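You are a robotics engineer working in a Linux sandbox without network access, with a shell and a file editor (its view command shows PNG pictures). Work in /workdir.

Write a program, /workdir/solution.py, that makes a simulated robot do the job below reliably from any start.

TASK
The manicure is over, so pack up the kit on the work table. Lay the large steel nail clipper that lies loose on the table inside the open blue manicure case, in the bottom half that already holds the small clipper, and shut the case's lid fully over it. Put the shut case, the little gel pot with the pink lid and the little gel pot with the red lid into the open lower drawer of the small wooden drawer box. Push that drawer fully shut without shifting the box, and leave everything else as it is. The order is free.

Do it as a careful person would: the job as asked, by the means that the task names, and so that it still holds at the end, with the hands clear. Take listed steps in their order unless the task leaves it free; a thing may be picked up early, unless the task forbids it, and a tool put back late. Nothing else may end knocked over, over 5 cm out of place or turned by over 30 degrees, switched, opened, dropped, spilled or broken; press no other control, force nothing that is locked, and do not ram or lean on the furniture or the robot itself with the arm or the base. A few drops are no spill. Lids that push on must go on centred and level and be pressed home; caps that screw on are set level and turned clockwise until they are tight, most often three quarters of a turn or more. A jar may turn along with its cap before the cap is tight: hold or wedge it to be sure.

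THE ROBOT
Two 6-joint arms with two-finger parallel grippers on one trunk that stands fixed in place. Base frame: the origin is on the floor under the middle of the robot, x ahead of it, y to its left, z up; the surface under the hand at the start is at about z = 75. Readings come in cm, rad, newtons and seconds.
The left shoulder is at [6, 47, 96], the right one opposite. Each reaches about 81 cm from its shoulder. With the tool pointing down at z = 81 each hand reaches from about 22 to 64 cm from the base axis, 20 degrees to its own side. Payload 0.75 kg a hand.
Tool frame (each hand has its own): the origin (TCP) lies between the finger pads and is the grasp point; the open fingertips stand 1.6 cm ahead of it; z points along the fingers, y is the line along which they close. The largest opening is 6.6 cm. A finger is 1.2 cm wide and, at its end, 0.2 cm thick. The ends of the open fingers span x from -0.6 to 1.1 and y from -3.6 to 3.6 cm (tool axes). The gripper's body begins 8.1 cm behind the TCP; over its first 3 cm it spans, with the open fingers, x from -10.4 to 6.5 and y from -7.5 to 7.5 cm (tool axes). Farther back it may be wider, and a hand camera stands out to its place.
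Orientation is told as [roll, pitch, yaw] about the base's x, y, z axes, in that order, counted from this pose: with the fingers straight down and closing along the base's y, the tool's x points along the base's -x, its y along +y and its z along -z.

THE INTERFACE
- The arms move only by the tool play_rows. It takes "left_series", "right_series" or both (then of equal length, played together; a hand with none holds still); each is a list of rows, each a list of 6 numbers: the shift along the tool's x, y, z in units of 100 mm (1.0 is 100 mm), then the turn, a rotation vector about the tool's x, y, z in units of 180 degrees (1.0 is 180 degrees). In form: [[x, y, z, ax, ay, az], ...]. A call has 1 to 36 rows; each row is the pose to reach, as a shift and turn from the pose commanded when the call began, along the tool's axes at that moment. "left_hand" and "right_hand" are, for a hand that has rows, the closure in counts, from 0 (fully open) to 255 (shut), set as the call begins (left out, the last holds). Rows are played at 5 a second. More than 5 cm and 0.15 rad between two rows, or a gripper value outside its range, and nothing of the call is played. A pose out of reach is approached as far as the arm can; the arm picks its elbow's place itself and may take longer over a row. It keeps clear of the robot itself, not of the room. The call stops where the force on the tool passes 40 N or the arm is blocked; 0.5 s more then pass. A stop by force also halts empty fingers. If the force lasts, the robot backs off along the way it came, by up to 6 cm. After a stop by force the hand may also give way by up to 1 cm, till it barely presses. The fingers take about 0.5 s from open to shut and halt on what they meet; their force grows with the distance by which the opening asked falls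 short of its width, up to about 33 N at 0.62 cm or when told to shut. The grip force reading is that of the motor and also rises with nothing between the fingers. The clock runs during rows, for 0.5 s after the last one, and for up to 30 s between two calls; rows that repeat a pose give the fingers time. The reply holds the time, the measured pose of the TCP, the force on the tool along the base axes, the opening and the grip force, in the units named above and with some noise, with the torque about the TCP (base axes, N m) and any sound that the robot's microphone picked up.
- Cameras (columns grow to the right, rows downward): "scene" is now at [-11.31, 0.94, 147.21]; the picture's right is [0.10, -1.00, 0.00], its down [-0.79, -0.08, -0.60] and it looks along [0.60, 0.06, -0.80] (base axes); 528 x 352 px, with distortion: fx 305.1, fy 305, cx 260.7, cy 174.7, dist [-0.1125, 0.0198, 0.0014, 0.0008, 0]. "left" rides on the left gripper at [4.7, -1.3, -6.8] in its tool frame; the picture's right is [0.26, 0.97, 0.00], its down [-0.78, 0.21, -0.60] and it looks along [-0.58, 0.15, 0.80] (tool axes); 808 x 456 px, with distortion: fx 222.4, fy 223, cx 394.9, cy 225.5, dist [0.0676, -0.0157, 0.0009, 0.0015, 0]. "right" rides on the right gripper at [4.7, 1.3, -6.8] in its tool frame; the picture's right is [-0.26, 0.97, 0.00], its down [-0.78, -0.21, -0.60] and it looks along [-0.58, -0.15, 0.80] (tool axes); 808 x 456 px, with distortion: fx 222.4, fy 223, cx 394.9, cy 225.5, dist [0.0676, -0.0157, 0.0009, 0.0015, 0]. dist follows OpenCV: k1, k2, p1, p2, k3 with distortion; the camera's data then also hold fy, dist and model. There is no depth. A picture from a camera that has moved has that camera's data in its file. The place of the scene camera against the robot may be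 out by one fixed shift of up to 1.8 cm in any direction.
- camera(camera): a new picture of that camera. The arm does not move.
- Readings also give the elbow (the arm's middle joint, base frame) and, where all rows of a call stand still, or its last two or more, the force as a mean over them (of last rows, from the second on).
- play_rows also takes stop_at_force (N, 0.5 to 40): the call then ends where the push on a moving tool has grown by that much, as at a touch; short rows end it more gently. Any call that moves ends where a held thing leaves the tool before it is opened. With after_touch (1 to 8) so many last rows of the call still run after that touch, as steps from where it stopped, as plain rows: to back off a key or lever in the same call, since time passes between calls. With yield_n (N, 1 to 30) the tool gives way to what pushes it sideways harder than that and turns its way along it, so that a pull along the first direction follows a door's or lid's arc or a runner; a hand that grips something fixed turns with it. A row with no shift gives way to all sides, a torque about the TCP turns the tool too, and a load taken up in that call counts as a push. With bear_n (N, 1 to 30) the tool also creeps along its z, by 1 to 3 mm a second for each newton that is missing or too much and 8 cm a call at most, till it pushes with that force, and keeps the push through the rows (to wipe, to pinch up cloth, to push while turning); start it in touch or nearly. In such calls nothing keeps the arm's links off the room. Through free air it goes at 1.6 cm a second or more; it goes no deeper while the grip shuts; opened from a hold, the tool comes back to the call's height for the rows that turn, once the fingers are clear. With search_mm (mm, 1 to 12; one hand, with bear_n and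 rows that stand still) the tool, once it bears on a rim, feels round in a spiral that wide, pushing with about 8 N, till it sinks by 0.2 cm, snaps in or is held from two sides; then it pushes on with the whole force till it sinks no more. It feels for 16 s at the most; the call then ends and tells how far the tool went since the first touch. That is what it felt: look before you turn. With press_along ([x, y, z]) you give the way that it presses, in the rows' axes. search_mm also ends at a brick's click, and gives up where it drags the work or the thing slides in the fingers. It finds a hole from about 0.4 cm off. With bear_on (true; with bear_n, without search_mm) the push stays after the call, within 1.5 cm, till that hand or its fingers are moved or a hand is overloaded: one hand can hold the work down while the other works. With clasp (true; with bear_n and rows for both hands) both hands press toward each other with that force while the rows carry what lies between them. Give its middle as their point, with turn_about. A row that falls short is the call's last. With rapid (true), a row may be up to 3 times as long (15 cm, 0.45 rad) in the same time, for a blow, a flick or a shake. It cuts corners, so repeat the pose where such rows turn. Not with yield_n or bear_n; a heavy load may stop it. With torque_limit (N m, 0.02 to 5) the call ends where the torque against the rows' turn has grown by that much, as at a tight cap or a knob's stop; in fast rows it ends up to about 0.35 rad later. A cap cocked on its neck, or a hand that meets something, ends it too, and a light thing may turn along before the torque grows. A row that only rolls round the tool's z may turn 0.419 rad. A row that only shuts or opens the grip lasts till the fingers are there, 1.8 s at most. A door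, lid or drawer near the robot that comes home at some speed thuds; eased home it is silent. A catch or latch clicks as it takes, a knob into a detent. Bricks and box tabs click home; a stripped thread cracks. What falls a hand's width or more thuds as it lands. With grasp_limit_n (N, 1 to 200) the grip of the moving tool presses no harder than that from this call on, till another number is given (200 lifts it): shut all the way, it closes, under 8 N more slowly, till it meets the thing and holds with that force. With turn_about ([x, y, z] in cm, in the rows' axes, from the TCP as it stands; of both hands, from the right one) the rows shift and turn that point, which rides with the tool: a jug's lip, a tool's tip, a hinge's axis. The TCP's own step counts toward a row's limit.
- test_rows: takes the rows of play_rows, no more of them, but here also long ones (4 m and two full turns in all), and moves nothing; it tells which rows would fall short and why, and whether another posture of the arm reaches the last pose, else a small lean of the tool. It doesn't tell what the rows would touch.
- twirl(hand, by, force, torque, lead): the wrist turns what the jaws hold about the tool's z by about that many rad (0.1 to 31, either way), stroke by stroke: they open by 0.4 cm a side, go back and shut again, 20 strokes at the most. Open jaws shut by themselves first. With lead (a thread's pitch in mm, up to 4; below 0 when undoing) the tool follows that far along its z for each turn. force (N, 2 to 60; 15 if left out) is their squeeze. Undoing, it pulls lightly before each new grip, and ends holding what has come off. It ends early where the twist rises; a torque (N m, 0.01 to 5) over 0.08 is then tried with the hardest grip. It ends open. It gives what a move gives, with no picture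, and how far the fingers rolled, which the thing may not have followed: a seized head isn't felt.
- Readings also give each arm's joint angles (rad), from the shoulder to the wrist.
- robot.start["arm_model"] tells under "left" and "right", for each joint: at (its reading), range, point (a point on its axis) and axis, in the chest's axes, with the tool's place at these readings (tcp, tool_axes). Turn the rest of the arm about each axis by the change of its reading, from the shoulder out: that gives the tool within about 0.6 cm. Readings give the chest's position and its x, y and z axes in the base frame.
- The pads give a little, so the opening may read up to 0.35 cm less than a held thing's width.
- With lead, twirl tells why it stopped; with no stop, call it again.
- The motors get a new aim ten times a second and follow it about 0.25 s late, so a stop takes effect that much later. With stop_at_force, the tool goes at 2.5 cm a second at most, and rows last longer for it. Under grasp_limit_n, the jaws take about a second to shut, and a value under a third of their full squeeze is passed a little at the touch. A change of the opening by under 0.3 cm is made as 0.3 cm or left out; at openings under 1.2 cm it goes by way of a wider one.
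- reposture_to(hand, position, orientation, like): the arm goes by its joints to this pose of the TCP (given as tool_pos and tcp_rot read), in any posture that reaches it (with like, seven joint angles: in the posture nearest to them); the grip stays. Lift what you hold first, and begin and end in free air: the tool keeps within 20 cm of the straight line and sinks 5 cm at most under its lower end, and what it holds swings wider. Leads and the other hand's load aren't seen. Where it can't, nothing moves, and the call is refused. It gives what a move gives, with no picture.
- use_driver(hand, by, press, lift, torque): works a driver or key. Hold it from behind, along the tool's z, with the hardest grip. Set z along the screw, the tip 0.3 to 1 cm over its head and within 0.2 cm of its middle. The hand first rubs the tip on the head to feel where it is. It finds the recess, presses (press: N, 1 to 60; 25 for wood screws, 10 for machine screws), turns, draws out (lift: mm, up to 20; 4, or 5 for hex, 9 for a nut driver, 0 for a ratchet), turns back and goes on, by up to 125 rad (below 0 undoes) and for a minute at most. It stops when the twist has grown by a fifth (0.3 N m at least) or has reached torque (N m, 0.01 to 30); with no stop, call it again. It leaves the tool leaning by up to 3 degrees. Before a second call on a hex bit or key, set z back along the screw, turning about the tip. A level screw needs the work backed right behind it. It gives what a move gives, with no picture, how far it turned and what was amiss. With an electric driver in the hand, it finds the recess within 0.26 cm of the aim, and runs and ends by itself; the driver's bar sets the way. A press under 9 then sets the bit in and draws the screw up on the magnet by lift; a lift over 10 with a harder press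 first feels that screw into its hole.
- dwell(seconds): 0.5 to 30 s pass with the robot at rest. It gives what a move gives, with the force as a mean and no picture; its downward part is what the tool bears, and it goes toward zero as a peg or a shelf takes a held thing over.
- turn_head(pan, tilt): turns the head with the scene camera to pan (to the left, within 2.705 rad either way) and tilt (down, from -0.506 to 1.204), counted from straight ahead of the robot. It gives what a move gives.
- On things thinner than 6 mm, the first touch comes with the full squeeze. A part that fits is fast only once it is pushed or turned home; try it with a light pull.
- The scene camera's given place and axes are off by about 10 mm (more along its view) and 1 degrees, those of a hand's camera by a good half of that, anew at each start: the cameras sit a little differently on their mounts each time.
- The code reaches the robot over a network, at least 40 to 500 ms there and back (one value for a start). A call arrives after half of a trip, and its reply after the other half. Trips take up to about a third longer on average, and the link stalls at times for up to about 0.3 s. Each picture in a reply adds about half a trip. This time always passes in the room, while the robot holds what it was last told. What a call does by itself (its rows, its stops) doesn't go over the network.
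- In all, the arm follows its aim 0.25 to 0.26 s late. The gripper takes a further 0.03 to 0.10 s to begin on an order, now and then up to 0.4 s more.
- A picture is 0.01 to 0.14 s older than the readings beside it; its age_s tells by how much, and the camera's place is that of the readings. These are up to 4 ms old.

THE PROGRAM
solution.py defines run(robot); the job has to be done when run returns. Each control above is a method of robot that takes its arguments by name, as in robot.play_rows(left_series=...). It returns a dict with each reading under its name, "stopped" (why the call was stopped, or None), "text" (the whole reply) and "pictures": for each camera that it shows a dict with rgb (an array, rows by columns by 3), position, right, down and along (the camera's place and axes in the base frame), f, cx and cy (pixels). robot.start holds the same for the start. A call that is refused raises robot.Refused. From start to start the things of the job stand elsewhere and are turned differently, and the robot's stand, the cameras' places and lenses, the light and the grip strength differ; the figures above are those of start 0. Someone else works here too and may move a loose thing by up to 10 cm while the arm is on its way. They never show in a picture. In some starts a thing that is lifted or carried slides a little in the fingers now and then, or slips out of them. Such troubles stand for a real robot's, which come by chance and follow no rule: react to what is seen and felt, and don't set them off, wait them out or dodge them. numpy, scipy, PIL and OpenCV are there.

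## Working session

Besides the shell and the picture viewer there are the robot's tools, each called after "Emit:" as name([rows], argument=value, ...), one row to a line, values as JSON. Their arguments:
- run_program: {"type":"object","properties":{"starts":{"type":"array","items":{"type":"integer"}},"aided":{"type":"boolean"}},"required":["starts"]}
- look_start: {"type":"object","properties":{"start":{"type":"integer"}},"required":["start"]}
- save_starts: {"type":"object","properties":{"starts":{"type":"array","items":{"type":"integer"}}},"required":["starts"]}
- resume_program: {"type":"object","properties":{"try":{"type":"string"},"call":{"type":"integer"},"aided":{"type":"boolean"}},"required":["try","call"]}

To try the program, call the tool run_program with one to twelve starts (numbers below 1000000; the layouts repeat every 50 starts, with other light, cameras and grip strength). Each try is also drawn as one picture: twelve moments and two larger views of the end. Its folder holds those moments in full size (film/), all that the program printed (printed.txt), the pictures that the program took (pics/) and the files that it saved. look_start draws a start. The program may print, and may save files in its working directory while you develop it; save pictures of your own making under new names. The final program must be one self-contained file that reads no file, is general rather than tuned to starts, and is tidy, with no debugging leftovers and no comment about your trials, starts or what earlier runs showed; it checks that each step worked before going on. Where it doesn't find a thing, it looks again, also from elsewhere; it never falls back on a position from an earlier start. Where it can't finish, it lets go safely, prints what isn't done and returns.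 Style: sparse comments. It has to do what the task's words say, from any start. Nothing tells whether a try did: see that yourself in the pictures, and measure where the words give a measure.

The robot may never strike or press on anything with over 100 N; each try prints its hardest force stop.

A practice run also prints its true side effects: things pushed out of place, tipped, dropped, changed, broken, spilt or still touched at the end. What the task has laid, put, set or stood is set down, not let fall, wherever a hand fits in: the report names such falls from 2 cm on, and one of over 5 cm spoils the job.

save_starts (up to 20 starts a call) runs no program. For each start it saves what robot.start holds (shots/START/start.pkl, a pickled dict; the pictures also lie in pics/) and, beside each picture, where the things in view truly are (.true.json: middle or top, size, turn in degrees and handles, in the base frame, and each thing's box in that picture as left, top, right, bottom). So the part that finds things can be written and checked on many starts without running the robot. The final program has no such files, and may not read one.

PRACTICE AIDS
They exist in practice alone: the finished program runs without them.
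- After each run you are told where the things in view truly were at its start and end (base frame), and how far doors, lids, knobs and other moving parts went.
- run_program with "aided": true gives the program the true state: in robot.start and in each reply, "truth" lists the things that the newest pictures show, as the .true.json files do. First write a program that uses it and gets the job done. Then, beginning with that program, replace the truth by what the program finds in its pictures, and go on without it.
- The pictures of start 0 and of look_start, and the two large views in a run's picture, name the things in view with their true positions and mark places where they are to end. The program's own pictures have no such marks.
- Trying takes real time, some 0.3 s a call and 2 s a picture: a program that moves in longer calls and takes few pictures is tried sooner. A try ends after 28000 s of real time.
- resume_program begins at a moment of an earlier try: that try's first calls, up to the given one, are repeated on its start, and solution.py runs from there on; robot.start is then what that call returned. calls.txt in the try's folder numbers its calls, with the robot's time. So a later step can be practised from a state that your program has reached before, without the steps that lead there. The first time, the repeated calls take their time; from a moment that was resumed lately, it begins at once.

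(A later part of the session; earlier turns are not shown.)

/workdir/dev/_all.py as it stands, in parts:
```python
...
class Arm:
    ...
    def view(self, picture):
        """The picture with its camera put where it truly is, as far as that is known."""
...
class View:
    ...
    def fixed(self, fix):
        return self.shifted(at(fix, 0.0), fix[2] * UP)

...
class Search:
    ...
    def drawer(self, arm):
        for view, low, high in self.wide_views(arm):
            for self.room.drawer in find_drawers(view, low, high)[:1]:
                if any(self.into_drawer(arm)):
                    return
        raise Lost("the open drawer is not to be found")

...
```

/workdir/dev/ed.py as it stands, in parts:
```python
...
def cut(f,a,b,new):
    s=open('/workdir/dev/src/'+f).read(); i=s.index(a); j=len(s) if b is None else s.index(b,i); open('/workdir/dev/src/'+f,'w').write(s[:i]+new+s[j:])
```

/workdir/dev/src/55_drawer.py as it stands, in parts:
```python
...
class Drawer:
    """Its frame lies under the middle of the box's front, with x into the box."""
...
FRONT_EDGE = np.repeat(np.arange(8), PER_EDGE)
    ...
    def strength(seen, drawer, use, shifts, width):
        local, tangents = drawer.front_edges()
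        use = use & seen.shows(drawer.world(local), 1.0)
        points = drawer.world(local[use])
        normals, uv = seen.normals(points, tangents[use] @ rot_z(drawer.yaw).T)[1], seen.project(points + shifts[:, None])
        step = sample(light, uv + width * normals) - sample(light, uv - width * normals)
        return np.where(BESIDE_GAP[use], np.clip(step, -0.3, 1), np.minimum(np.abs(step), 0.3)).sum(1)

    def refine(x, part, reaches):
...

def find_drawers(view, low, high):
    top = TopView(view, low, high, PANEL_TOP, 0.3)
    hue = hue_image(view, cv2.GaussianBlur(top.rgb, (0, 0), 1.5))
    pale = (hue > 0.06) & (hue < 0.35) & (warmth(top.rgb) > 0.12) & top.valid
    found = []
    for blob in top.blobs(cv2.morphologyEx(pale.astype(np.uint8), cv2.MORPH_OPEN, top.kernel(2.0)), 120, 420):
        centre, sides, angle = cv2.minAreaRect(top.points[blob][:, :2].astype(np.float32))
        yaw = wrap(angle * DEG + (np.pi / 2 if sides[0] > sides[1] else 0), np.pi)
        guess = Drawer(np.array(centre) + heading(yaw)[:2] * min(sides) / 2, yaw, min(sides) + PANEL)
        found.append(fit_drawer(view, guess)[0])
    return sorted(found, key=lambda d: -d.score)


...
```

```bash
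cd /workdir/dev; cat src/60_room.py src/70_search.py src/80_kit.py
```

```text
TABLE_LOW, TABLE_HIGH = np.array([19.0, -60.0]), np.array([72.0, 58.0])
CRUISE = TABLE + 9.5


def table_edge(view):
    """How near to the robot the table's top begins."""
    top = TopView(view, [10, -25], [60, 15], TABLE, 0.5)
    wood = (warmth(top.rgb) > 0.6 * warmth(view.table_colour())) & (top.rgb[..., 0] > 0.4 * view.table_colour()[0]) & top.valid
    return float(np.median(top.points[0, wood.argmax(1), 0]))


class Room:
    """What is known of the things on the table, and the ways that a hand can take among them."""

    def __init__(self):
        self.drawer, self.case, self.clipper = None, None, None
        self.pots, self.stowed_pots = [], []
        self.edge = 0.0

    def floor(self, xy):
        return FLOOR if self.drawer is not None and self.drawer.holds(xy) else TABLE

    def place_drawer(self, drawer):
        """Take a better estimate of the drawer; what lies in it goes along."""
        for thing in (self.case, *self.stowed_pots):
            if thing is not None and self.drawer.holds(thing.xy):
                thing.xy = drawer.world(self.drawer.local(at(thing.xy, 0.0)))[:2]
        self.drawer = drawer

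    def solids(self, without=()):
        solids = [Solid(np.zeros(3), 0.0, STAND)]
        for thing in (self.drawer, self.case, self.clipper, *self.pots, *self.stowed_pots):
            if thing is not None and not any(thing is other for other in without):
                solids.append(thing.solid())
        return solids

    def gap(self, points, solids):
        return min(solid.gap(points) for solid in solids)

    def fault(self, arm, pose, opening, solids, margin=1.8):
        """Zero where a hand can come down to this pose with ease, about three where it cannot."""
        fault = max(arm.strain(pose), arm.strain(raised(pose, 6)))
        if fault > 8:
            return fault + 10
        points = hand_points(opening, arm.sign) @ pose[1].T + pose[0]
        return fault + excess(margin, self.gap(points, solids), margin / 3)

    def route(self, arm, goal, height):
        """Up to a height, across and down, turning the way that the wrist's range allows."""
        (a, R0), (b, R1) = arm.pose(), goal
        a, b = at(a, max(a[2], height)), at(b, max(b[2], height))
        turn = wrap(np.arctan2(-R1[0, 1], R1[1, 1]) - np.arctan2(-R0[0, 1], R0[1, 1]))
        options = []
        for angle in (turn, turn - np.copysign(2 * np.pi, turn)):
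            rest = vec_of(rot_z(-angle) @ R1 @ R0.T)
            shares = np.linspace(0, 1, 2 + int(max(abs(angle) / 0.35, np.linalg.norm(b - a) / 3)))
            poses = [(a + t * (b - a), rot_z(t * angle) @ rot_vec(t * rest) @ R0) for t in shares]
            options.append((np.abs(np.diff([arm.joints_for(pose)[5] for pose in poses])).sum(), poses))
        return least(options)[1]

    def travel(self, arm, goal, height=CRUISE, opening=None, without=()):
        points = hand_points(max(arm.opening(), opening or 0), arm.sign)
        if arm.load is not None:
            points = np.vstack([points, arm.load.points()])
        solids = self.solids(without)
        for level in np.arange(height, TABLE + 30):
            poses = self.route(arm, goal, level)
            if self.gap(np.vstack([points @ R.T + tip for tip, R in poses]), solids) > 1.3:
                break
        if poses[0][0][2] > arm.pose()[0][2] + 1:
            arm.move(poses[0], step=1.5 if arm.load else 2.5)
        arm.doubt()
        arm.follow(poses[1:] + [goal] * bool(poses[-1][0][2] > goal[0][2]), step=2.0 if arm.load else 3.2, opening=opening)

    def overlook(self, arm, xy, yaw=None, distance=11.0):
        """The fault and pose of a hand that looks at a place, if possible along the line that yaw gives."""
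        yaw = arm.bearing(xy) if yaw is None else yaw
        options, solids = [], self.solids()
        for turn in np.arange(8) * np.pi / 4:
            for tilt in np.array([-30, -15, 0, 15, 30, 42]) * DEG:
                R = pointing(yaw + turn, tilt)
                pose = at(xy, self.floor(xy)) + R[:, 2] * distance / R[2, 2], R
                liking = 0.8 * abs(np.sin(turn)) + abs(tilt) + 0.1 * abs(wrap(yaw + turn - arm.bearing(xy)))
                options.append((self.fault(arm, pose, MAX_OPENING, solids, 3.0) + liking, pose))
        return least(options)
PARKED = {"left": (np.array([28.0, 38.0, 97.0]), DOWN), "right": (np.array([30.0, -42.0, 97.0]), DOWN)}
OUTLOOKS = {"left": [(42, 15), (32, 33), (30, 0), (46, 36), (30, 16)],
            "right": [(38, -22), (32, -38), (48, -34), (46, -10), (30, -8), (30, -22)]}


class Search:
    """Finds things: hints from wide views, then a close look by the hand that is to take them."""

    def __init__(self, robot, room, arms):
        self.robot, self.room, self.arms = robot, room, arms

    def park(self, arm):
        if np.linalg.norm(arm.pose()[0] - PARKED[arm.side][0]) > 3:
            self.room.travel(arm, PARKED[arm.side], opening=None if arm.load else MAX_OPENING)

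    def scene(self):
        for arm in self.arms:
            self.park(arm)
        return View(self.robot.camera(camera="scene")["pictures"]["scene"])

    def wide_views(self, arm):
        """Views with the part of the table that each is good for."""
        yield self.scene(), TABLE_LOW, TABLE_HIGH
        for xy in np.array(OUTLOOKS[arm.side], float):
            fault, pose = self.room.overlook(arm, xy, distance=22.0)
            if fault < 3.5:
                self.room.travel(arm, pose, opening=MAX_OPENING)
                yield arm.look(), np.maximum(xy - 20, TABLE_LOW), xy + 20
        yield self.scene(), TABLE_LOW, TABLE_HIGH

    def closely(self, arm, name, known, hints, sight):
        """Look at the known place and then at each hint, till sight makes the thing out."""
        def guesses():
            yield from known
            for view, low, high in self.wide_views(arm):
                yield from hints(view, low, high)

        tried = []
        for guess in guesses():
            before = sum(np.linalg.norm(guess.xy - xy) < 3 for xy in tried)
            yaw = guess.yaw + before * 0.9 if isinstance(guess, Case) else arm.bearing(guess.xy) + before * 1.5
            fault, pose = self.room.overlook(arm, guess.xy, yaw)
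            if before > 2 or fault > 6:
                continue
            tried.append(guess.xy)
            self.room.travel(arm, pose, opening=MAX_OPENING)
            thing = sight(arm, arm.look(), guess)
            if thing is not None:
                return thing
        raise Lost(f"{name} is not to be found within the {arm.side} hand's reach")

    def case_hints(self, view, low, high):
        patches = find_dark_patches(view, low, high)
        if self.room.case is not None and self.room.case.is_shut():
            cases = [find_shut_case(view, Case(xy, yaw), 3, self.room.floor(xy))[0] for xy, yaw in patches]
            cases = [replace(c, yaw=self.room.case.yaw + wrap(c.yaw - self.room.case.yaw, np.pi)) for c in cases]
        else:
            cases = [find_open_case(view, xy, 5)[0] for xy, _ in patches]
        return sorted((c for c in cases if c.score > 0.2), key=lambda c: -c.score)[:3]

    def sight_case(self, arm, view, guess, radius=5.0):
        """The case in a close view, open or shut. Keeps the corrected view for a look inside."""
        case, fix = find_open_case(view, guess.xy, radius, 92 * DEG if guess.is_shut() else guess.lid)
        if case.score < 0.5:
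            options = [find_open_case(view, guess.xy, radius, lid * DEG) for lid in (() if guess.is_shut() else (40, 65, 92, 120, 150))]
            case, fix = max(options + [(case, fix)], key=lambda option: option[0].score)
        if case.score < 0.45:
            case, fix = find_shut_case(view, guess, radius, self.room.floor(guess.xy))
            if case.score < 0.6:
                return None
        arm.learn(view, fix)
        self.room.case, self.view = case, view.fixed(fix)
        return case

    def case(self, arm):
        known = [self.room.case] if self.room.case is not None else []
        return self.closely(arm, "the case", known, self.case_hints, self.sight_case)

    def sight_clipper(self, arm, view, guess, radius=6.0):
        for clipper in find_clippers(view, guess.xy - radius, guess.xy + radius):
            if clipper.score > 0.5 and not self.room.case.covers(clipper.xy):
                self.room.clipper = clipper
                return clipper
        return None

    def clipper(self, arm):
        def hints(view, low, high):
            return [c for c in find_clippers(view, low, high) if c.score > 0.15][:3]

        known = [self.room.clipper] if self.room.clipper is not None else []
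        return self.closely(arm, "the large clipper", known, hints, self.sight_clipper)

    def loose_pots(self, view, low, high):
        return [p for p in find_pots(view, low, high) if p.score > 0.2 and not self.room.drawer.holds(p.xy)]

    def sight_pot(self, arm, view, guess, radius=6.0):
        pots = [p for p in self.loose_pots(view, guess.xy - radius, guess.xy + radius) if p.score > 0.35]
        if not pots:
            return None
        pot = min(pots, key=lambda p: np.linalg.norm(p.xy - guess.xy))
        self.room.pots = [pot] + [p for p in self.room.pots if p is not guess and np.linalg.norm(p.xy - pot.xy) > 3.5]
        return pot

    def pot(self, arm):
        def hints(view, low, high):
            self.room.pots = self.loose_pots(view, low, high)
            return self.room.pots

        return self.closely(arm, "a gel pot", self.room.pots[:1], hints, self.sight_pot)

    def sight_drawer(self, arm, view, radius=4.0, out_spread=1.0):
        drawer, fix = fit_drawer(view, self.room.drawer, radius, out_spread)
        if drawer.score < 0.45:
            return None
        arm.learn(view, fix)
        self.room.place_drawer(drawer)
        return view.fixed(fix)

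    def into_drawer(self, arm, first=None):
        """Corrected views of the drawer's inside, from one place after another."""
        drawer = self.room.drawer
        poses = [self.room.overlook(arm, drawer.world([x, y, 0])[:2], drawer.yaw + turn, 16.0)[1]
                 for x, y, turn in ((-8, 0, 0.0), (-11, -2, 0.0), (-7, 2, 0.7))]
        for pose in [first] * (first is not None) + poses:
            self.room.travel(arm, pose, opening=MAX_OPENING)
            view = self.sight_drawer(arm, arm.look())
            if view is not None:
                yield view

    def drawer(self, arm):
        for view, low, high in self.wide_views(arm):
            for self.room.drawer in find_drawers(view, low, high)[:1]:
                if any(self.into_drawer(arm)):
                    return
        raise Lost("the open drawer is not to be found")

    def count_pots(self, arm, expected):
        """See which pots stand in the drawer, from more places if there are fewer than expected."""
        room = self.room
        room.stowed_pots = []
        for view in self.into_drawer(arm):
            case = fit_shut_case(view, room.case)[0]
            room.case = case if case.score > 0.5 else room.case
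            for pot in find_pots(view, room.drawer.xy - 16, room.drawer.xy + [4, 16], FLOOR):
                if pot.score > 0.3 and room.drawer.holds(pot.xy) and all(np.linalg.norm(pot.xy - p.xy) > 2.8 for p in room.stowed_pots):
                    room.stowed_pots.append(pot)
            if len(room.stowed_pots) >= expected:
                break
        return len(room.stowed_pots)
FLIPS = (0.0, np.pi)
SHUT_BLOCK = np.array([[[-5.25, -3.3, -1.0], [5.25, 3.3, 1.1]]])
CASE_GRIPS = [(np.array([x, 0.05, -0.7]), pointing(flip, tilt * DEG))
              for x in (-1.9, 1.9) for flip in FLIPS for tilt in (-20, -10, 0, 10, 20, 30)]


def tilt_of(R):
    return np.arccos(min(-R[2, 2], 1.0))


def lid_pusher(angle, R, offset=1.3):
    """The pose, in the case's frame, of shut fingers on the outside of the lid."""
    return HINGE + rot_x(-angle) @ np.array([0.0, -4.8, offset]), R


def on_lid(lean, R):
    """The pose, in the case's frame, of fingers astride the lid, which stands that far from upright."""
    return HINGE + rot_x(lean) @ np.array([0.0, 0.5, 3.4]), rot_x(lean) @ R


class Kit:
    """The right hand's work: the clipper into the case, the lid shut, the case to the left hand."""

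    def __init__(self, room, search, left, right):
        self.room, self.search, self.left, self.arm = room, search, left, right
        self.laid, self.latched, self.presses = False, False, 0

    def plan_clipper(self, case, clipper):
        """Fault, the hand's axes in the clipper's frame, and those for laying it in the case's."""
        room, arm, options = self.room, self.arm, []
        others = room.solids(without=(room.case, room.clipper))
        around = others if case.covers(clipper.xy) else others + [case.solid()]
        for tilt in np.array([0, 10, -10, 20, -20]) * DEG:
            pick = least((room.fault(arm, self.on_clipper(clipper, R), 3.0, around) + 6 * abs(lean), R)
                         for lean in (0, 0.14, -0.14) for R in (pointing(flip, tilt, lean) for flip in FLIPS))
            lay = least((room.fault(arm, self.in_lane(case, R), 2.2, others), R) for R in (pointing(flip, tilt) for flip in FLIPS))
            options.append((pick[0] + lay[0] + 1.5 * abs(tilt), pick[1], lay[1]))
        return least(options)

    def on_clipper(self, clipper, R):
        return at(clipper.xy, self.room.floor(clipper.xy) + 0.05) + 0.3 * heading(clipper.yaw), rot_z(clipper.yaw) @ R

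    def in_lane(self, case, R):
        return case.place((np.array([0.7, -1.15, -0.65]), R))

    def plan_lid(self, case):
        others = self.room.solids(without=(self.room.case, self.room.clipper))
        return least((max(self.room.fault(self.arm, case.place(lid_pusher(a, R)), 0.0, others) for a in (0, 2.0)) + tilt_of(R), R)
                     for R in (pointing(flip, tilt * DEG) for flip in FLIPS for tilt in (0, 10, -10, 20, -20)))

    def awkwardness(self, case, clipper):
        return self.plan_lid(case)[0] + (self.plan_clipper(case, clipper)[0] if clipper else 0.0)

    def advance(self):
        """Look at the case and do the next thing that it needs. True once it is packed and shut."""
        case = self.search.case(self.arm)
        if case.is_shut():
            if not self.laid:
                raise Lost("the case is shut without the large clipper")
            if self.latched or self.presses > 2:
                return True
            self.press_lid(case, self.plan_lid(case)[1])
            return False
        inside = clipper_in_case(self.search.view, case)
        self.laid = inside is not None and inside.score > 0
        self.room.clipper = None if inside else self.room.clipper
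        clipper = inside if inside or self.laid else self.search.clipper(self.arm)
        goal = self.better_place(case, None if self.laid else clipper)
        if goal is not None:
            self.drag(case, goal)
        elif self.laid:
            self.shut_lid(case)
        else:
            self.lay_clipper(case, clipper, loose=inside is None)
        return False

    def better_place(self, case, clipper):
        """A place that the open case can be dragged to and that is clearly better for the work, if there is one."""
        room, now = self.room, self.awkwardness(case, clipper)
        if now < 1.3:
            return None
        others, options = room.solids(without=(case,)), [(now - 0.6, None)]
        body = case.world(grid(np.linspace(-5, 5, 6), [-3.3, 0, 4.2], [-0.5]))
        for shift in (length * heading(a) for length in (4, 8, 12, 16) for a in np.arange(12) * np.pi / 6):
            goal = replace(case, xy=case.xy + shift[:2])
            if goal.xy[0] > min(room.edge + 8, case.xy[0] - 0.1) and np.linalg.norm(goal.xy - self.arm.shoulder[:2]) < 56:
                gaps = [room.gap(body + unit(shift) * s, others) for s in np.arange(1, np.linalg.norm(shift) + 0.1)]
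                cost = np.mean([excess(3.0, gap, 1.5) for gap in gaps]) + excess(min(gaps[0], 1.0), min(gaps), 0.2) + 0.03 * len(gaps)
                if cost < least(options)[0]:
                    options.append((cost + self.awkwardness(goal, clipper), goal))
        return least(options)[1]

    def plan_drag(self, case, goal):
        room, arm, others = self.room, self.arm, self.room.solids(without=(case,))
        return least((room.fault(arm, case.place(on_lid(lean, R)), MAX_OPENING, others) + 3 * abs(lean) + tilt_of(R)
                      + room.fault(arm, goal.place(on_lid(0.0, R)), 4.5, others), lean, R)
                     for lean in np.array([0, 10, -10, 20, -20]) * DEG
                     for R in (pointing(flip, tilt * DEG) for flip in FLIPS for tilt in (0, 15, -15, 30, -30)))

    def drag(self, case, goal):
        room, arm = self.room, self.arm
        _, lean, R = self.plan_drag(case, goal)
        room.travel(arm, raised(case.place(on_lid(lean, R)), 6.5), opening=MAX_OPENING, without=(case,))
        seen = self.search.sight_case(arm, arm.look(), case, 2.5)
        if seen is None or seen.is_shut():
            raise Trouble("the case is not where it was")
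        lean += np.clip(np.pi / 2 - seen.lid - lean, -0.6, 0.6) * (abs(seen.lid - np.pi / 2) > 0.3)
        start, end = seen.place(on_lid(lean, R)), replace(seen, xy=seen.xy + goal.xy - case.xy).place(on_lid(0.0, R))
        arm.settle(raised(start, 4.0), within=(0.5, 0.4, 0.7))
        arm.move(start, step=1.0)
        if arm.grip(0.0) < 0.3:
            raise Trouble("the lid was missed")
        room.case = goal
        arm.follow([raised(start, 0.3), raised(end, 0.3), end], step=0.8, free=False)
        arm.grip(4.5)
        arm.move(raised(end, 5.0), step=1.2)

    def lay_clipper(self, case, clipper, loose):
        room, arm = self.room, self.arm
        _, pick, lay = self.plan_clipper(case, clipper)
        lift = 0.0 if loose else 0.35
        room.travel(arm, raised(self.on_clipper(clipper, pick), 4.5), opening=4.0 if loose else 2.6, without=(clipper,))
        if loose:
            seen = self.search.sight_clipper(arm, arm.look(), clipper, 2.0)
            if seen is None or abs(wrap(seen.yaw - clipper.yaw, np.pi)) > 0.5:
                raise Trouble("the clipper is not where it was")
            pick = rot_z(np.pi * (abs(wrap(seen.yaw - clipper.yaw)) > np.pi / 2)) @ pick
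            clipper = seen
        pose = raised(self.on_clipper(clipper, pick), lift)
        arm.move(raised(pose, 2.0), step=1.2, opening=3.0 if loose else 2.6)
        arm.settle(raised(pose, 2.0), within=(0.35, 0.3, 0.5))
        rest = arm.touch_down(pose)
        if not 0.7 < arm.grip(0.0) < 1.7:
            raise Trouble("the clipper was missed")
        arm.load = Load((np.zeros(3), pick), CLIPPER_BLOCK, arm.opening(), raised(pose, rest))
        room.clipper = None
        try:
            room.travel(arm, raised(self.in_lane(case, lay), 8.0), without=(case,))
            seen = self.search.sight_case(arm, arm.look(), case, 3.0)
            if seen is None or seen.is_shut() or abs(wrap(seen.yaw - case.yaw)) > 0.5:
                raise Trouble("the case is not where it was")
            pose = self.in_lane(seen, lay)
            arm.move(raised(pose, 2.5), step=1.2)
            arm.settle(raised(pose, 2.5), within=(0.4, 0.2, 0.5))
            arm.touch_down(pose)
        except Trouble:
            room.clipper = clipper if arm.holds() else Clipper(arm.pose()[0][:2])
            raise
        release(arm, 2.2)

    def shut_lid(self, case):
        room, arm = self.room, self.arm
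        R = self.plan_lid(case)[1]
        level = replace(case, rock=0.0)
        arc = [level.place(lid_pusher(a, R)) for a in np.linspace(case.lid + 0.4, 0.08, 12)]
        room.travel(arm, (at(arc[0][0], CRUISE), arc[0][1]), opening=0.0, without=(case,))
        arm.move(arc[0], step=1.2)
        arm.follow(arc[1:], step=0.7, free=False)
        room.case = replace(level, lid=0.0)
        self.press_lid(room.case, R)

    def press_lid(self, case, R):
        arm, pose = self.arm, case.place(lid_pusher(0.0, R, 1.1))
        if np.linalg.norm(arm.pose()[0] - pose[0]) > 2:
            self.room.travel(arm, raised(pose, 1.5), opening=0.0, without=(case,))
        self.presses += 1
        try:
            for depth in np.arange(0.2, 3.0, 0.4):
                if "click" in arm.move(raised(pose, -depth), step=0.5, free=False):
                    self.latched = True
                    break
        except Stopped:
            self.latched = "click" in arm.reply["text"]
        arm.move(raised(pose, 3.0), step=1.2, free=False)


def release(arm, opening):
    """Let go of the load and draw the hand straight up."""
    pose, arm.load = arm.pose(), None
    arm.grip(min(opening, MAX_OPENING))
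    arm.move(raised(pose, 1.5), step=0.7, free=False)
    arm.move(raised(pose, 8.0), step=1.6)
```

```bash
cd /workdir/dev; cat src/85_stow.py src/88_shut.py src/90_job.py harness.py rep.py
```

```text
CASE_SPOT = np.array([-6.6, -4.3, 0.0])
POT_SPOTS = np.array([[-5.0, 5.0, 0.0], [-10.0, 4.0, 0.0]])


class Stowage:
    """Carries the shut case and the pots into the drawer."""

    def __init__(self, room, search, left, right):
        self.room, self.search, self.left, self.right = room, search, left, right
        self.pots_expected = 0

    def case_spot(self, yaw):
        drawer = self.room.drawer
        return Case(drawer.world(CASE_SPOT)[:2], drawer.yaw + yaw, 0.0, 0.0, FLOOR)

    def stowing_grips(self):
        """The left hand's grips on the case that suit the drawer, each with its fault and the case's turn there."""
        room = self.room
        solids = room.solids(without=(room.case,))
        options = [least((room.fault(self.left, self.case_spot(yaw).place(grip), MAX_OPENING, solids), grip, yaw) for yaw in FLIPS)
                   for grip in CASE_GRIPS]
        return [option for option in options if option[0] < least(options)[0] + 1.0]

    def best_grip(self, arm, case, grips, solids):
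        return least((option[0] + self.room.fault(arm, case.place(option[1]), MAX_OPENING, solids), *option[1:]) for option in grips)

    def advance_case(self):
        """Bring the case a step nearer to its place. True once it lies in the drawer."""
        room, grips = self.room, self.stowing_grips()
        limit = least(grips)[0] + 1.5

        def in_reach():
            fault = self.best_grip(self.left, room.case, grips, room.solids(without=(room.case,)))[0]
            return room.drawer.holds(room.case.xy) or fault < limit

        arm, other = (self.left, self.right) if in_reach() else (self.right, self.left)
        self.search.park(other)
        case = self.search.case(arm)
        if not case.is_shut():
            raise Lost("the case has sprung open")
        if room.drawer.holds(case.xy):
            return True
        if arm is self.left and in_reach():
            _, grip, yaw = self.best_grip(arm, case, grips, room.solids(without=(case,)))
            tip, R = self.case_spot(yaw).place(grip)
            if not any(self.search.into_drawer(arm, (tip + 11.0 * UP - 2.0 * heading(room.drawer.yaw), R))):
                raise Trouble("the drawer cannot be made out")
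            self.take_case(arm, grip)
            self.stow_case(yaw)
        elif arm is self.right and not in_reach():
            self.hand_over(case, grips)
        return False

    def plan_handover(self, case, stowing):
        """Cost, the right hand's grip, and a place for the case where the left hand can take it."""
        room, arm = self.room, self.right
        solids = room.solids(without=(case,))
        grips = [(room.fault(arm, case.place(g), MAX_OPENING, solids) + 0.5 * tilt_of(g[1]), g) for g in CASE_GRIPS]
        grips = [option for option in grips if option[0] < least(grips)[0] + 0.8]
        best = (np.inf, None, None)
        for xy in sorted(grid(np.arange(25, 52, 3), np.arange(-12, 10, 3)), key=lambda xy: np.linalg.norm(xy - case.xy)):
            if max(np.linalg.norm(xy - a.shoulder[:2]) for a in (self.left, arm)) > 64 or xy[0] < room.edge + 7:
                continue
            for yaw in np.arange(0, np.pi, np.pi / 8):
                spot = Case(xy, yaw, 0.0, 0.0)
                cost = excess(4.0, room.gap(spot.world(SHELL[::4]), solids), 1.5) + 0.02 * np.linalg.norm(xy - case.xy)
                if cost + least(grips)[0] + least(stowing)[0] < best[0]:
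                    cost += self.best_grip(self.left, spot, stowing, solids)[0]
                    for turned in (spot, replace(spot, yaw=yaw + np.pi)) * int(cost + least(grips)[0] < best[0]):
                        fault, grip = self.best_grip(arm, turned, grips, solids)
                        best = least([best, (cost + fault, grip, turned)])
        return best

    def hand_over(self, case, stowing):
        room, arm = self.room, self.right
        _, grip, spot = self.plan_handover(case, stowing)
        if spot is None:
            raise Lost("there is no place to hand the case over")
        self.take_case(arm, grip)
        try:
            room.travel(arm, raised(spot.place(grip), 1.8), height=TABLE + 2.0)
            arm.touch_down(spot.place(self.refresh_grip(arm)))
        finally:
            self.note_case(arm)
        release(arm, MAX_OPENING)

    def note_case(self, arm):
        """Remember the case where the hand has it, or last had it."""
        (tip, R), (place, axes) = arm.pose(), arm.load.grip
        frame = R @ axes.T
        xy = (tip - frame @ place)[:2]
        self.room.case = Case(xy, np.arctan2(frame[1, 0], frame[0, 0]), 0.0, 0.0, self.room.floor(xy))

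    def take_case(self, arm, grip):
        room, case = self.room, self.room.case
        room.travel(arm, raised(case.place(grip), 5.5), opening=MAX_OPENING, without=(case,))
        for height, radius in ((2.7, 2.5), (2.7, 0.0)):
            view = arm.look()
            seen, fix = find_shut_case(view, case, radius, case.floor) if radius else fit_shut_case(view, case)
            if seen.score < 0.6 or abs(wrap(seen.yaw - case.yaw)) > 0.5:
                raise Trouble("the case is not where it was")
            arm.learn(view, fix)
            room.case = case = seen
            arm.settle(raised(case.place(grip), height), within=(0.4, 0.12, 0.6))
        pose = case.place(grip)
        arm.move(pose, step=0.5)
        if (arm.miss(pose) > (0.9, 0.6, 0.6)).any():
            raise Trouble("the fingers did not get past the case")
        if not 5.4 < arm.grip(0.0) < 6.4:
            raise Trouble("the case was missed")
        tip, R = arm.pose()
        arm.load = Load((case.local(tip) * [1, 0, 1], grip[1]), SHUT_BLOCK, arm.opening(), (tip, R))
        room.case = None

    def refresh_grip(self, arm):
        """See how the case now sits between the fingers."""
        (place, axes), view = arm.load.grip, arm.look()
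        tip, R = view.tip_pose()
        view = view.shifted(vec_of(axes @ R.T), np.zeros(3))
        view.load, view.spread = None, np.array([0.03, 0.15, 0.6])
        origin = view.tip_pose()[0] - place
        case, fix = fit_shut_case(view, Case(origin[:2], 0.0, 0.0, 0.0, origin[2] - 1.0))
        if case.score > 0.5:
            tip, R = view.fixed(fix).tip_pose()
            arm.load.grip = case.local(tip), case.axes().T @ R
        return arm.load.grip

    def lower(self, pose):
        arm = self.left
        arm.move(raised(pose, 7.0), step=1.5)
        arm.settle(raised(pose, 7.0), within=(0.4, 0.4, 0.8))
        if arm.touch_down(pose) > 1.4:
            raise Trouble("the load does not get down into the drawer")

    def stow_case(self, yaw):
        arm = self.left
        try:
            self.room.travel(arm, raised(self.case_spot(yaw).place(arm.load.grip), 7.5))
            self.lower(self.case_spot(yaw).place(self.refresh_grip(arm)))
        finally:
            self.note_case(arm)
        release(arm, MAX_OPENING)

    def pot_spot(self, local):
        return Pot(self.room.drawer.world(local)[:2], FLOOR)

    def plan_pot(self, pot):
        """Fault, the hand's tilt, its yaw for taking the pot, the place in the drawer and its yaw there."""
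        room, arm = self.room, self.left
        solids, yaws = room.solids(without=(pot,)), np.arange(12) * np.pi / 6
        rim = POT_RADIUS * np.array([heading(a) for a in yaws])

        def crowding(local):
            gap = room.gap(at(self.pot_spot(local).xy, FLOOR + 1) + rim, solids)
            return excess(1.1, gap, 0.3) + np.min(0.25 * np.linalg.norm(local - POT_SPOTS, axis=1) + [0, 0.6])

        places = []
        for cost, p in sorted(((crowding(p), p) for p in grid(np.arange(-11, -3), np.arange(-8, 9), [0])), key=lambda o: o[0]):
            if len(places) < 6 and all(np.linalg.norm(p - other) > 1.2 for _, other in places):
                places.append((cost, p))
        options = []
        for tilt in np.array([-30, -20, -10, 0, 10, 20, 30]) * DEG:
            put = least((cost + room.fault(arm, self.pot_spot(p).held(yaw, tilt), 4.6, solids), p, yaw) for cost, p in places for yaw in yaws)
            pick = least((room.fault(arm, pot.held(yaw, tilt), 6.0, solids, 2.4) + 0.1 * abs(wrap(yaw - put[2])), yaw) for yaw in yaws)
            options.append((pick[0] + put[0] + 0.3 * abs(tilt), tilt, pick[1], *put[1:]))
        return least(options)

    def advance_pots(self):
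        """Put one more pot into the drawer. True once two stand in it."""
        room, arm = self.room, self.left
        self.pots_expected = self.search.count_pots(arm, self.pots_expected)
        if self.pots_expected >= 2:
            return True
        pot = self.search.pot(arm)
        _, tilt, pick_yaw, place, put_yaw = self.plan_pot(pot)
        room.travel(arm, raised(pot.held(pick_yaw, tilt), 5.0), opening=MAX_OPENING, without=(pot,))
        pot = self.search.sight_pot(arm, arm.look(), pot, 2.0)
        if pot is None:
            raise Trouble("the pot is not where it was")
        pose = pot.held(pick_yaw, tilt)
        arm.move(raised(pose, 2.5), step=1.2, opening=6.0)
        arm.settle(raised(pose, 2.5), within=(0.2, 0.4, 0.6))
        arm.move(pose, step=0.6)
        if not 3.2 < arm.grip(0.0) < 4.2:
            raise Trouble("the pot was missed")
        arm.load = Load(Pot(np.zeros(2), 0.0).held(0.0, tilt), POT_BLOCKS[:1] * [1.2, 1.2, 1], arm.opening(), arm.pose())
        room.pots.remove(pot)
        self.pots_expected += 1
        room.travel(arm, raised(self.pot_spot(place + [-3, 0, 0]).held(put_yaw, tilt), 7.5))
        self.search.sight_drawer(arm, arm.look(), 1.2, 0.1)
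        self.lower(self.pot_spot(place).held(put_yaw, tilt))
        release(arm, 4.7)
        return False
PUSH_HEIGHT, STANDOFF, FLUSH = TABLE + 4.3, 2.8, 0.1


class Closer:
    """Pushes the drawer home with shut fingers, in ever shorter strokes that each follow a look."""

    def __init__(self, room, arm):
        self.room, self.arm = room, arm

    def against(self, out, y, R, z=PUSH_HEIGHT):
        drawer = self.room.drawer
        return drawer.world([-out - 0.4, y, z]), rot_z(drawer.yaw) @ R

    def plan(self):
        """Where along the panel to push, and with which axes of the hand."""
        room, arm, options = self.room, self.arm, []
        body = hand_points(0.0, arm.sign)
        body = body[body[:, 2] < -3]
        for y in (0, 2, 4, 6):
            for turn, tilt in grid([0, -15, -30], [30, 37, 44, 51, 58]) * DEG:
                R = pointing(turn, tilt)
                first, last = self.against(room.drawer.out + STANDOFF, y, R), self.against(0.0, y, R)
                solids = [Solid(np.zeros(3), 0.0, STAND), replace(room.drawer, out=0.0).solid()]
                gap = min(room.gap(body @ axes.T + tip, solids) for tip, axes in (first, last))
                strain = max(map(arm.strain, (first, last, self.against(4.5, y, R, BOX_TOP))))
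                options.append((strain + excess(1.2, gap, 0.4) + 0.05 * y + abs(turn) + abs(tilt - 0.6), y, R))
        return least(options)[1:]

    def stand(self):
        """The drawer's stand that goes with the fingertips' present place."""
        return -self.room.drawer.local(self.arm.pose()[0])[0] - 0.4

    def push(self, out, y, R):
        """Push till the readings tell that the fingertips are there. Gives the stand reached."""
        self.arm.move(self.against(out + 0.4, y, R), step=0.7, free=False)
        for _ in range(14):
            if self.stand() < out + 0.03:
                break
            self.arm.nudge(heading(self.room.drawer.yaw) * np.clip(0.7 * (self.stand() - out), 0.06, 0.25))
        return self.stand()

    def measure(self, y, R):
        """How far the drawer still stands out, seen from in front of the box."""
        for back, aside, height in ((4.5, 0, 0.0), (6.5, -1.5, 1.0), (5.0, 1.5, -2.0)):
            self.arm.move(self.against(back, y + aside, R, BOX_TOP + height), step=2.0)
            seen = fit_front(self.arm.look(), self.room.drawer)
            if seen.score > 0.5:
                return seen.out
        raise Trouble("the drawer's front cannot be made out")

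    def advance(self):
        """True once the drawer is seen to be flush with the box."""
        room, arm = self.room, self.arm
        y, R = self.plan()
        start = room.drawer.out + STANDOFF
        room.travel(arm, self.against(start, y, R, PANEL_TOP + 2.5), opening=0.0)
        aim = min(room.drawer.out, 2.8)
        for _ in range(5):
            arm.move(self.against(start, y, R), step=1.2)
            reached = self.push(aim, y, R)
            room.drawer.out, start = max(reached, 0.0), reached + 2.0
            arm.move(self.against(start, y, R), step=1.0, free=False)
            out = self.measure(y, R)
            if out < FLUSH:
                return True
            if reached > aim + 0.6:
                raise Lost("the drawer is stuck")
            aim = reached - out + (0.8 if out > 3.2 else 0.0)
        raise Lost("the drawer does not stay shut")
class Job:
    def __init__(self, robot):
        self.robot = robot
        self.left, self.right = self.arms = Arm(robot, "left"), Arm(robot, "right")
        self.room = Room()
        self.search = Search(robot, self.room, self.arms)
        self.kit = Kit(self.room, self.search, self.left, self.right)
        self.stowage = Stowage(self.room, self.search, self.left, self.right)
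        self.closer = Closer(self.room, self.left)

    def prepare(self):
        self.robot.turn_head(pan=-0.1, tilt=0.92)
        for arm in self.arms:
            arm.reposture(PARKED[arm.side])
            pictures = []
            for shift in ([0, 0, 0], [-2, 10 * arm.sign, -4], [-4, 18 * arm.sign, -8]):
                if pictures:
                    arm.move((PARKED[arm.side][0] + shift, pointing(0.0, -0.25)))
                pictures.append(arm.picture())
                arm.mount, quality = find_mount(pictures, arm.sign)
                if quality > 0.85:
                    break
        scene = self.search.scene()
        self.room.edge = table_edge(scene)
        self.room.case = next(iter(self.search.case_hints(scene, TABLE_LOW, TABLE_HIGH)), None)
        self.search.drawer(self.left)
        self.room.pots = self.search.loose_pots(scene, TABLE_LOW, TABLE_HIGH)
        self.search.park(self.left)
        return True

    def let_go(self):
        """Put back whatever is still held and lift the hands clear."""
        for arm in self.arms:
            if arm.holds():
                origin = arm.load.origin
                self.room.travel(arm, raised(origin, 2.5))
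                arm.touch_down(origin)
                release(arm, arm.load.width + 1.2)
            elif arm.pose()[0][2] < CRUISE - 1:
                release(arm, max(arm.opening(), 0.0) + 1.0)
            arm.load = None

    def pursue(self, advance, tries):
        """Repeat a step, each time from a fresh look, till it tells that its aim is reached."""
        for _ in range(tries):
            try:
                if advance():
                    return
            except Lost:
                raise
            except Trouble as trouble:
                print(f"Trying again: {trouble}.")
                self.let_go()
        raise Lost("too many attempts have failed")


def run(robot):
    job = Job(robot)
    steps = [("finding the drawer", job.prepare), ("packing and shutting the case", job.kit.advance),
             ("putting the case into the drawer", job.stowage.advance_case),
             ("putting the pots into the drawer", job.stowage.advance_pots), ("shutting the drawer", job.closer.advance)]
    for index, (_, advance) in enumerate(steps):
        try:
            job.pursue(advance, 14)
        except (Trouble, robot.Refused) as trouble:
            print(f"Not done: {', '.join(name for name, _ in steps[index:])} ({trouble}).")
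            break
    job.let_go()
    for arm in job.arms:
        job.search.park(arm)


import pickle as _pickle, time as _time, traceback as _tb
np.set_printoptions(suppress=True, linewidth=200, precision=2)
_out = None
def out(*a):
    global _out
    _out = _out or open('out.txt', 'w')
    print(*a, file=_out, flush=True)
def truth(x): return {k['name']: k for k in x['truth']}
def _f(x):
    if isinstance(x, Case): return f'Case({x.xy} yaw {x.yaw/DEG:.1f} lid {x.lid/DEG:.0f} fl {x.floor:.1f} s {x.score:.2f})'
    if isinstance(x, Drawer): return f'Drawer({x.xy} yaw {x.yaw/DEG:.1f} out {x.out:.2f} s {x.score:.2f})'
    if isinstance(x, Clipper): return f'Clipper({x.xy} yaw {x.yaw/DEG:.0f} s {x.score:.2f})'
    if isinstance(x, Pot): return f'Pot({x.xy} s {x.score:.2f})'
    if isinstance(x, Arm): return x.side[0].upper() + str(x.error * [57.3, 57.3, 1])
    if isinstance(x, (tuple, list)): return '(' + ', '.join(_f(y) for y in x[:4]) + ')'
    if isinstance(x, np.ndarray) and x.shape == (3, 3): return 'R' + str(np.round(Rotation.from_matrix(x @ DOWN).as_euler('xyz') / DEG, 1))
    if isinstance(x, (float, np.floating)): return f'{x:.2f}'
    if isinstance(x, (np.ndarray, str, bool, int, type(None))): return str(x)
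    return '.'
def _trace(owner, name, before=False):
    f = getattr(owner, name) if owner else globals()[name]
    def g(*a, **k):
        if before: out('>>', name, *map(_f, a))
        try: r = f(*a, **k)
        except Trouble as e: out('!!', name, repr(e)); raise
        if not before: out('  =', name, *[_f(x) for x in a if isinstance(x, Arm)], _f(r))
        return r
    setattr(owner, name, g) if owner else globals().__setitem__(name, g)
for _o, _n in [(Search, 'sight_case'), (Search, 'sight_clipper'), (Search, 'sight_pot'), (Search, 'count_pots'), (None, 'clipper_in_case'), (None, 'fit_shut_case'), (None, 'fit_drawer'), (None, 'fit_front'), (Closer, 'push'), (None, 'table_edge'), (None, 'find_mount'), (Arm, 'touch_down'), (Stowage, 'refresh_grip')]: _trace(_o, _n)
for _o, _n in [(Kit, 'drag'), (Kit, 'lay_clipper'), (Kit, 'shut_lid'), (Kit, 'press_lid'), (Stowage, 'hand_over'), (Stowage, 'take_case'), (Stowage, 'stow_case'), (Stowage, 'advance_pots'), (Stowage, 'lower'), (Job, 'let_go')]: _trace(_o, _n, True)
_WATCH = ('manicure case', 'blue manicure case lid', 'large nail clipper', 'pink gel pot', 'red gel pot', 'drawer box lower drawer', 'drawer box')
class _Rec:
    def __init__(s, r): s.r = r; s.start = r.start; s.Refused = r.Refused; s.log = [r.start]; s.n = 0; s.T = {}; s.state = r.start; s.up(r.start)
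    def up(s, x):
        if 'truth' not in x: return
        for n, t in truth(x).items():
            g = lambda t: [t.get(k) for k in ('centre', 'yaw', 'tilt', 'now') if k in t]
            if n in _WATCH and g(t) != g(s.T.get(n, {})): out('      T', n[-14:], *g(t))
            s.T[n] = t
    def __getattr__(s, name):
        def call(**k):
            x = getattr(s.r, name)(**k); s.n += 1
            y = {a: b for a, b in x.items() if a != 'text'}; y['call'] = (s.n, name); y['state'] = {a: b for a, b in s.state.items() if a not in ('pictures', 'truth', 'text', 'arm_model')}
            if 'clock' in x: s.state = x
            s.log.append(y)
            if name == 'camera': out(s.n, 'camera', k['camera'])
            elif name != 'test_rows':
                h = 'left' if 'left_series' in k or k.get('hand') == 'left' else 'right'
                extra = [l for l in x['text'].split('\n') if not l.startswith(('left_', 'right_', 'chest', 'head pan', 'clock', 'left joints', 'right joints', 'stops so far'))]
                out(s.n, name[:4], h[0], len(k.get(h + '_series', [])), x['clock'], x[h + '_tool_pos'], np.round(np.degrees(x[h + '_tcp_rot'])).astype(int), 'F', np.round(x[h + '_wrist_force']).astype(int), 'op', x[h + '_opening'], *extra)
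            s.up(x)
            return x
        return call
_look = Arm.look
def _look2(s):
    v = _look(s); d = {k: x for k, x in v.__dict__.items() if k not in ('rgb', 'smooth')}; s.robot.log[-1]['view'] = d; return v
Arm.look = _look2
_run = run
def run(robot):
    r = _Rec(robot)
    try: _run(r)
    except Exception: out(_tb.format_exc()); print(_tb.format_exc()[-600:])
    finally: _pickle.dump(r.log, open('log.pkl', 'wb'))
"""Condensed report of runs."""
import sys,glob,re,pickle,numpy as np
for pat in sys.argv[1:]:
  for d in sorted(glob.glob(f'/workdir/runs/{pat}*')):
    try: T=open(d+'/out.txt').read().split('\n')
    except FileNotFoundError: print(d,'no log'); continue
    ev=[]; n=0; low=[]
    for l in T:
        m=re.match(r'(\d+) ',l)
        if m:
            n=int(m.group(1)); x=re.search(r' op [\d.]+ (.+)',l)
            if x and x.group(1)!='heard: click': ev.append(f'[{n}:{x.group(1)[:70]}]')
        if l.startswith('>>'): w=l.split()[1]; ev.append({'lay_clipper':'clip','shut_lid':'lid','press_lid':'press','hand_over':'hand','take_case':'take','stow_case':'stow','advance_pots':'pot','lower':'','let_go':'letgo'}.get(w,w)+(f'@{n}' if w!='lower' else ''))
        if l.startswith('!!'): ev.append('!!'+l[l.index('(')+2:-2])
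        if 'Traceback' in l: ev.append('CRASH')
        m=re.search(r'= fit_front Drawer.* out (\S+) s (\S+)\)',l)
        if m: ev.append(f'front {m.group(1)}/{m.group(2)}')
        m=re.search(r'= (sight_\w+) \S.*\] (None|.* s ([\d.]+)\))$',l)
        if m and (m.group(2)=='None' or float(m.group(3))<.6): low.append(f'{m.group(1)[6:]}@{n}:{m.group(3)}')
        m=re.search(r'= fit_drawer \(Drawer.* s ([\d.]+)\)',l)
        if m and float(m.group(1))<.55: low.append(f'drawer@{n}:{m.group(1)}')
    print(d.split('/')[-1],' '.join(e for e in ev if e)); 
    if low: print('    low:',*low)
    P=open(d+'/printed.txt').read().strip()
    if P: print('    printed:',P[-500:].replace('\n',' | '))
    tr=[l for l in T if l.startswith('      T')]
    if tr:
        last={}; first={}
        for l in tr:
            k=l[8:l.index('[')].strip(); v=[float(x) for x in re.findall(r'-?[\d.]+',l[l.index('['):])]; last[k]=v; first.setdefault(k,v)
        D=last['x lower drawer']; F=first['x lower drawer']; o=np.array([D[0]+7.5-14+D[3]+(14-D[3])*1,D[1]])
        o=np.array([D[0]+7.5,D[1]])
        print('    end: out',D[3],'box shift',round(D[0]+D[3]-F[0]-F[3],1),round(D[1]-F[1],1),*[f'{k.split()[0]} {np.round(np.array(last[k][:2])-o,1)} z{last[k][2]} t{last[k][4]:.0f}' for k in ('manicure case','pink gel pot','red gel pot') if k in last],'lid',last['icure case lid'][3],'clip-case',np.round(np.array(last.get('e nail clipper',[0,0,0])[2:]),1))
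```

```bash
cd /workdir/dev; cat ed.py lib.py t22.py t21.py t16.py; ls /workdir/runs
```

```text
def sub(f,a,b,n=1):
    s=open('/workdir/dev/src/'+f).read(); assert s.count(a)>=1,(f,a); open('/workdir/dev/src/'+f,'w').write(s.replace(a,b,n))
def cut(f,a,b,new):
    s=open('/workdir/dev/src/'+f).read(); i=s.index(a); j=len(s) if b is None else s.index(b,i); open('/workdir/dev/src/'+f,'w').write(s[:i]+new+s[j:])
import glob,pickle,sys,os
_src='\n\n'.join(open(f).read() for f in sorted(glob.glob('/workdir/dev/src/*.py')))
open('/workdir/dev/_all.py','w').write(_src)
sys.path.insert(0,'/workdir/dev')
from _all import *
from mont import mont
np.set_printoptions(suppress=True,linewidth=200,precision=2)
def load(run): return pickle.load(open(f'/workdir/runs/{run}/log.pkl','rb'))
def truth(x): return {k['name']:k for k in x['truth']}
class Fake:
    def __init__(s,st): s.start=st
def shot(s): return pickle.load(open(f'/workdir/shots/{s}/start.pkl','rb'))
def draw(im,view,P,col=(0,255,0),r=1):
    for u in view.project(np.asarray(P)):
        if np.abs(u).max()<3000: cv2.circle(im,(int(round(u[0]*16)),int(round(u[1]*16))),r*12,col,-1,cv2.LINE_AA,4)
def bgr(view): return view.rgb[:,:,::-1].copy()

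def getview(L,n):
    x=[x for x in L[1:] if x['call'][0]==n][0]; v=View(next(iter(x['pictures'].values()))); v.__dict__.update(x.get('view',{})); return v
from lib import *
L=load('014_start2'); arm=Arm(Fake(L[0]),'left'); G=lambda n:[x for x in L[1:] if x['call'][0]==n][0]
arm.mount=find_mount([G(3)['pictures']['left']],-1)[0]; arm.error=np.array([float(a) for a in sys.argv[1:4]])/[57.3,57.3,1]; arm.error_spread=np.array([.025,.025,.4]); ims=[]
d=Drawer(np.array([float(sys.argv[4]),float(sys.argv[5])]),float(sys.argv[6])*DEG)
import _all; A=_all.align; last=[]
def spy(pixels,x,*a):
    r=A(pixels,x,*a); last.append((pixels(r[0]),a[2]+a[4][:,None]*a[3],r[0])); return r
_all.align=spy
for n in (145,154,167,179):
    arm.reply=G(n)['state']; v=arm.view(G(n)['pictures']['left']); last.clear(); f=fit_front(v,d); print(n,f,truth(G(n))['drawer box lower drawer']['now'],last[4][2],last[7][2])
    im=np.clip(cv2.resize(bgr(v),None,fx=1.5,fy=1.5)*1.4,0,255).astype(np.uint8)
    for u in last[4][0]: cv2.circle(im,tuple((u*1.5).round().astype(int)),1,(0,255,0),-1)
    for u in last[4][1]: cv2.circle(im,tuple((u*1.5).round().astype(int)),1,(255,128,0),-1)
    ims.append(im[:420,150:1050])
cv2.imwrite('a.png',mont(ims,2))
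from lib import *
room=Room(); L,R=Arm(Fake(shot(0)),'left'),Arm(Fake(shot(0)),'right'); room.drawer=Drawer(np.array([47.,10])); room.edge=17
S=Stowage(room,None,L,R); solids=room.solids()
allg=[least((room.fault(L,S.case_spot(yaw).place(g),6.6,solids),g,yaw) for yaw in FLIPS) for g in CASE_GRIPS]
print([(round(f,1),g[0][0],round(np.degrees(np.arcsin(g[1][0,2])))) for f,g,y in allg])
for y in range(-18,1,2):
    row=[]
    for x in range(23,46,2):
        best=(99,)
        for yaw in np.arange(0,np.pi,np.pi/8):
            sp=Case(np.array([x,y],float),yaw,0,0); gap=room.gap(sp.world(SHELL[::4]),solids[1:]); g0=room.gap(sp.world(SHELL[::4]),solids[:1])
            if gap<3 or g0<1.5: continue
            best=min(best,(S.best_grip(L,sp,allg,solids)[0],))
        row.append(best[0])
    print(y,np.round(row,1))
from lib import *
from lay import things
import time,sys
from multiprocessing import Pool
MISS={46:(23,-20),8:(42,-30),4:(36,-35),44:(67,-54),40:(44,-44),35:(47,-26),24:(49,-39),15:(40,-38)}
def one(s):
    T=things(s); j=Job(Fake(shot(s))); r=j.room; d=T['inside of the drawer box lower drawer']['top']; t=time.time()
    r.drawer=Drawer(np.array([d[0]+7.2,d[1]])); r.edge=max(d[0]-25,22)
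    c=r.case=Case(np.array(T['manicure case']['centre'][:2]),T['manicure case']['yaw']*DEG)
    k=T.get('large nail clipper'); k=r.clipper=Clipper(np.array(k['centre'][:2]),k['yaw']*DEG) if k else Clipper(np.array([40.,-35]))
    r.pots=[Pot(np.array(d[:2])+o) for o in ([-17.8,20],[-7.8,22])]
    o=f'{s:2d} look {r.overlook(j.right,c.xy,c.yaw)[0]:.1f} {r.overlook(j.right,k.xy)[0]:.1f} awk {j.kit.awkwardness(c,k):.1f}'
    g=j.kit.better_place(c,k)
    if g: f,lean,R=j.kit.plan_drag(c,g); o+=f' drag {(g.xy-c.xy).round().astype(int)} f{f:.1f} l{lean/DEG:.0f} t{tilt_of(R)/DEG:.0f} awk {j.kit.awkwardness(g,k):.1f}'; c=g
    r.clipper=None; c=r.case=replace(c,lid=0.,rock=0.); G=j.stowage.stowing_grips()
    f=j.stowage.best_grip(j.left,c,G,r.solids(without=(c,)))[0]; o+=f' | stow {least(G)[0]:.1f} direct {min(f,9):.1f}'
    if f>least(G)[0]+1.5: f,g,sp=j.stowage.plan_handover(c,G); o+=f' over {f:.1f} {sp.xy.astype(int)} {sp.yaw/DEG:.0f} t{tilt_of(g[1])/DEG:.0f}'
    r.case=j.stowage.case_spot(0)
    for p in list(r.pots):
        f,tl,y0,pl,y1=j.stowage.plan_pot(p); o+=f' | {r.overlook(j.left,p.xy)[0]:.1f} pot {f:.1f} t{tl/DEG:.0f} {y0/DEG:.0f}>{y1/DEG:.0f}'; r.pots.remove(p); r.stowed_pots.append(j.stowage.pot_spot(pl))
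    return o+f' {time.time()-t:.0f}s'
if __name__=='__main__':
    print('\n'.join(Pool(4).map(one,[int(a) for a in sys.argv[1:]] or range(50))))
002_start1
005_start0
006_start0
007_start43
008_start26
008_start34
009_start26
010_start26
011_start1
012_start1
013_start0
013_start13
013_start28
013_start44
013_start45
014_start13
014_start2
014_start3
014_start44
```

```bash
cd /workdir/dev; cat > e1.py <<'EOF'
from ed import *
cut('55_drawer.py', "    options = []\n    for outs, part in", "def find_drawers", '''    options = []
    for outs, part, reaches in (([0.0], FRONT_EDGE != 4, (0.6, 0.45, 0.3, 0.2, 0.15)),
                                (np.arange(0, 0.85, 0.1), FRONT_EDGE != 4, (0.3, 0.2, 0.15)),
                                (np.arange(1, 6, 0.1), FRONT_EDGE >= 0, (0.3, 0.2, 0.15))):
        out = max(outs, key=lambda out: strength(view.fixed(box[4:]), Drawer(box[:2], box[2], out), part, np.zeros((1, 3)), 1.5)[0])
        x, score = refine(np.r_[box[:3], out, box[4:]], part, reaches)
        options.append(Drawer(x[:2], *x[2:4], score=score))
    return max(options, key=lambda drawer: drawer.score)


''')
EOF
python3 e1.py; python3 t22.py -1.67 .37 .44 51.61 18.97 -6; cat t20.py
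```

```text
145 Drawer(xy=array([51.12, 18.97]), yaw=np.float64(-0.11385744116103912), out=np.float64(2.087263276198807), score=np.float64(0.7242715442389772)) 2.03 [51.05 19.13 -0.12 -0.34 -0.03  0.01 -0.18] [51.06 19.2  -0.13  0.3  -0.03  0.01 -0.17]
154 Drawer(xy=array([51.13, 18.92]), yaw=np.float64(-0.11115004037447239), out=np.float64(0.01595127121665267), score=np.float64(0.6995270022174769)) 0.0 [51.13 18.92 -0.11  0.01 -0.04  0.   -0.24] [51.17 19.14 -0.13  0.4  -0.02  0.01 -0.09]
167 Drawer(xy=array([51.3 , 18.89]), yaw=np.float64(-0.11051076514352703), out=np.float64(0.0109891030844144), score=np.float64(0.7198045937911324)) 0.0 [51.3  18.88 -0.11  0.01 -0.04  0.   -0.24] [51.34 19.1  -0.13  0.39 -0.02  0.01 -0.09]
179 Drawer(xy=array([51.56, 18.85]), yaw=np.float64(-0.11079946546761596), out=np.float64(0.011951758806942648), score=np.float64(0.7067512510151699)) 0.0 [51.55 18.84 -0.11  0.02 -0.04  0.   -0.25] [51.55 18.83 -0.11  0.02 -0.04  0.   -0.24]
from t17 import *
D=data(); R=[(fit_front(v,d),o) for s,k,v,d,o,x,arm in D if k%2]
print(np.array([r.out-o for r,o in R]).reshape(5,6)); print(np.array([r.score for r,o in R]).reshape(5,6))
```

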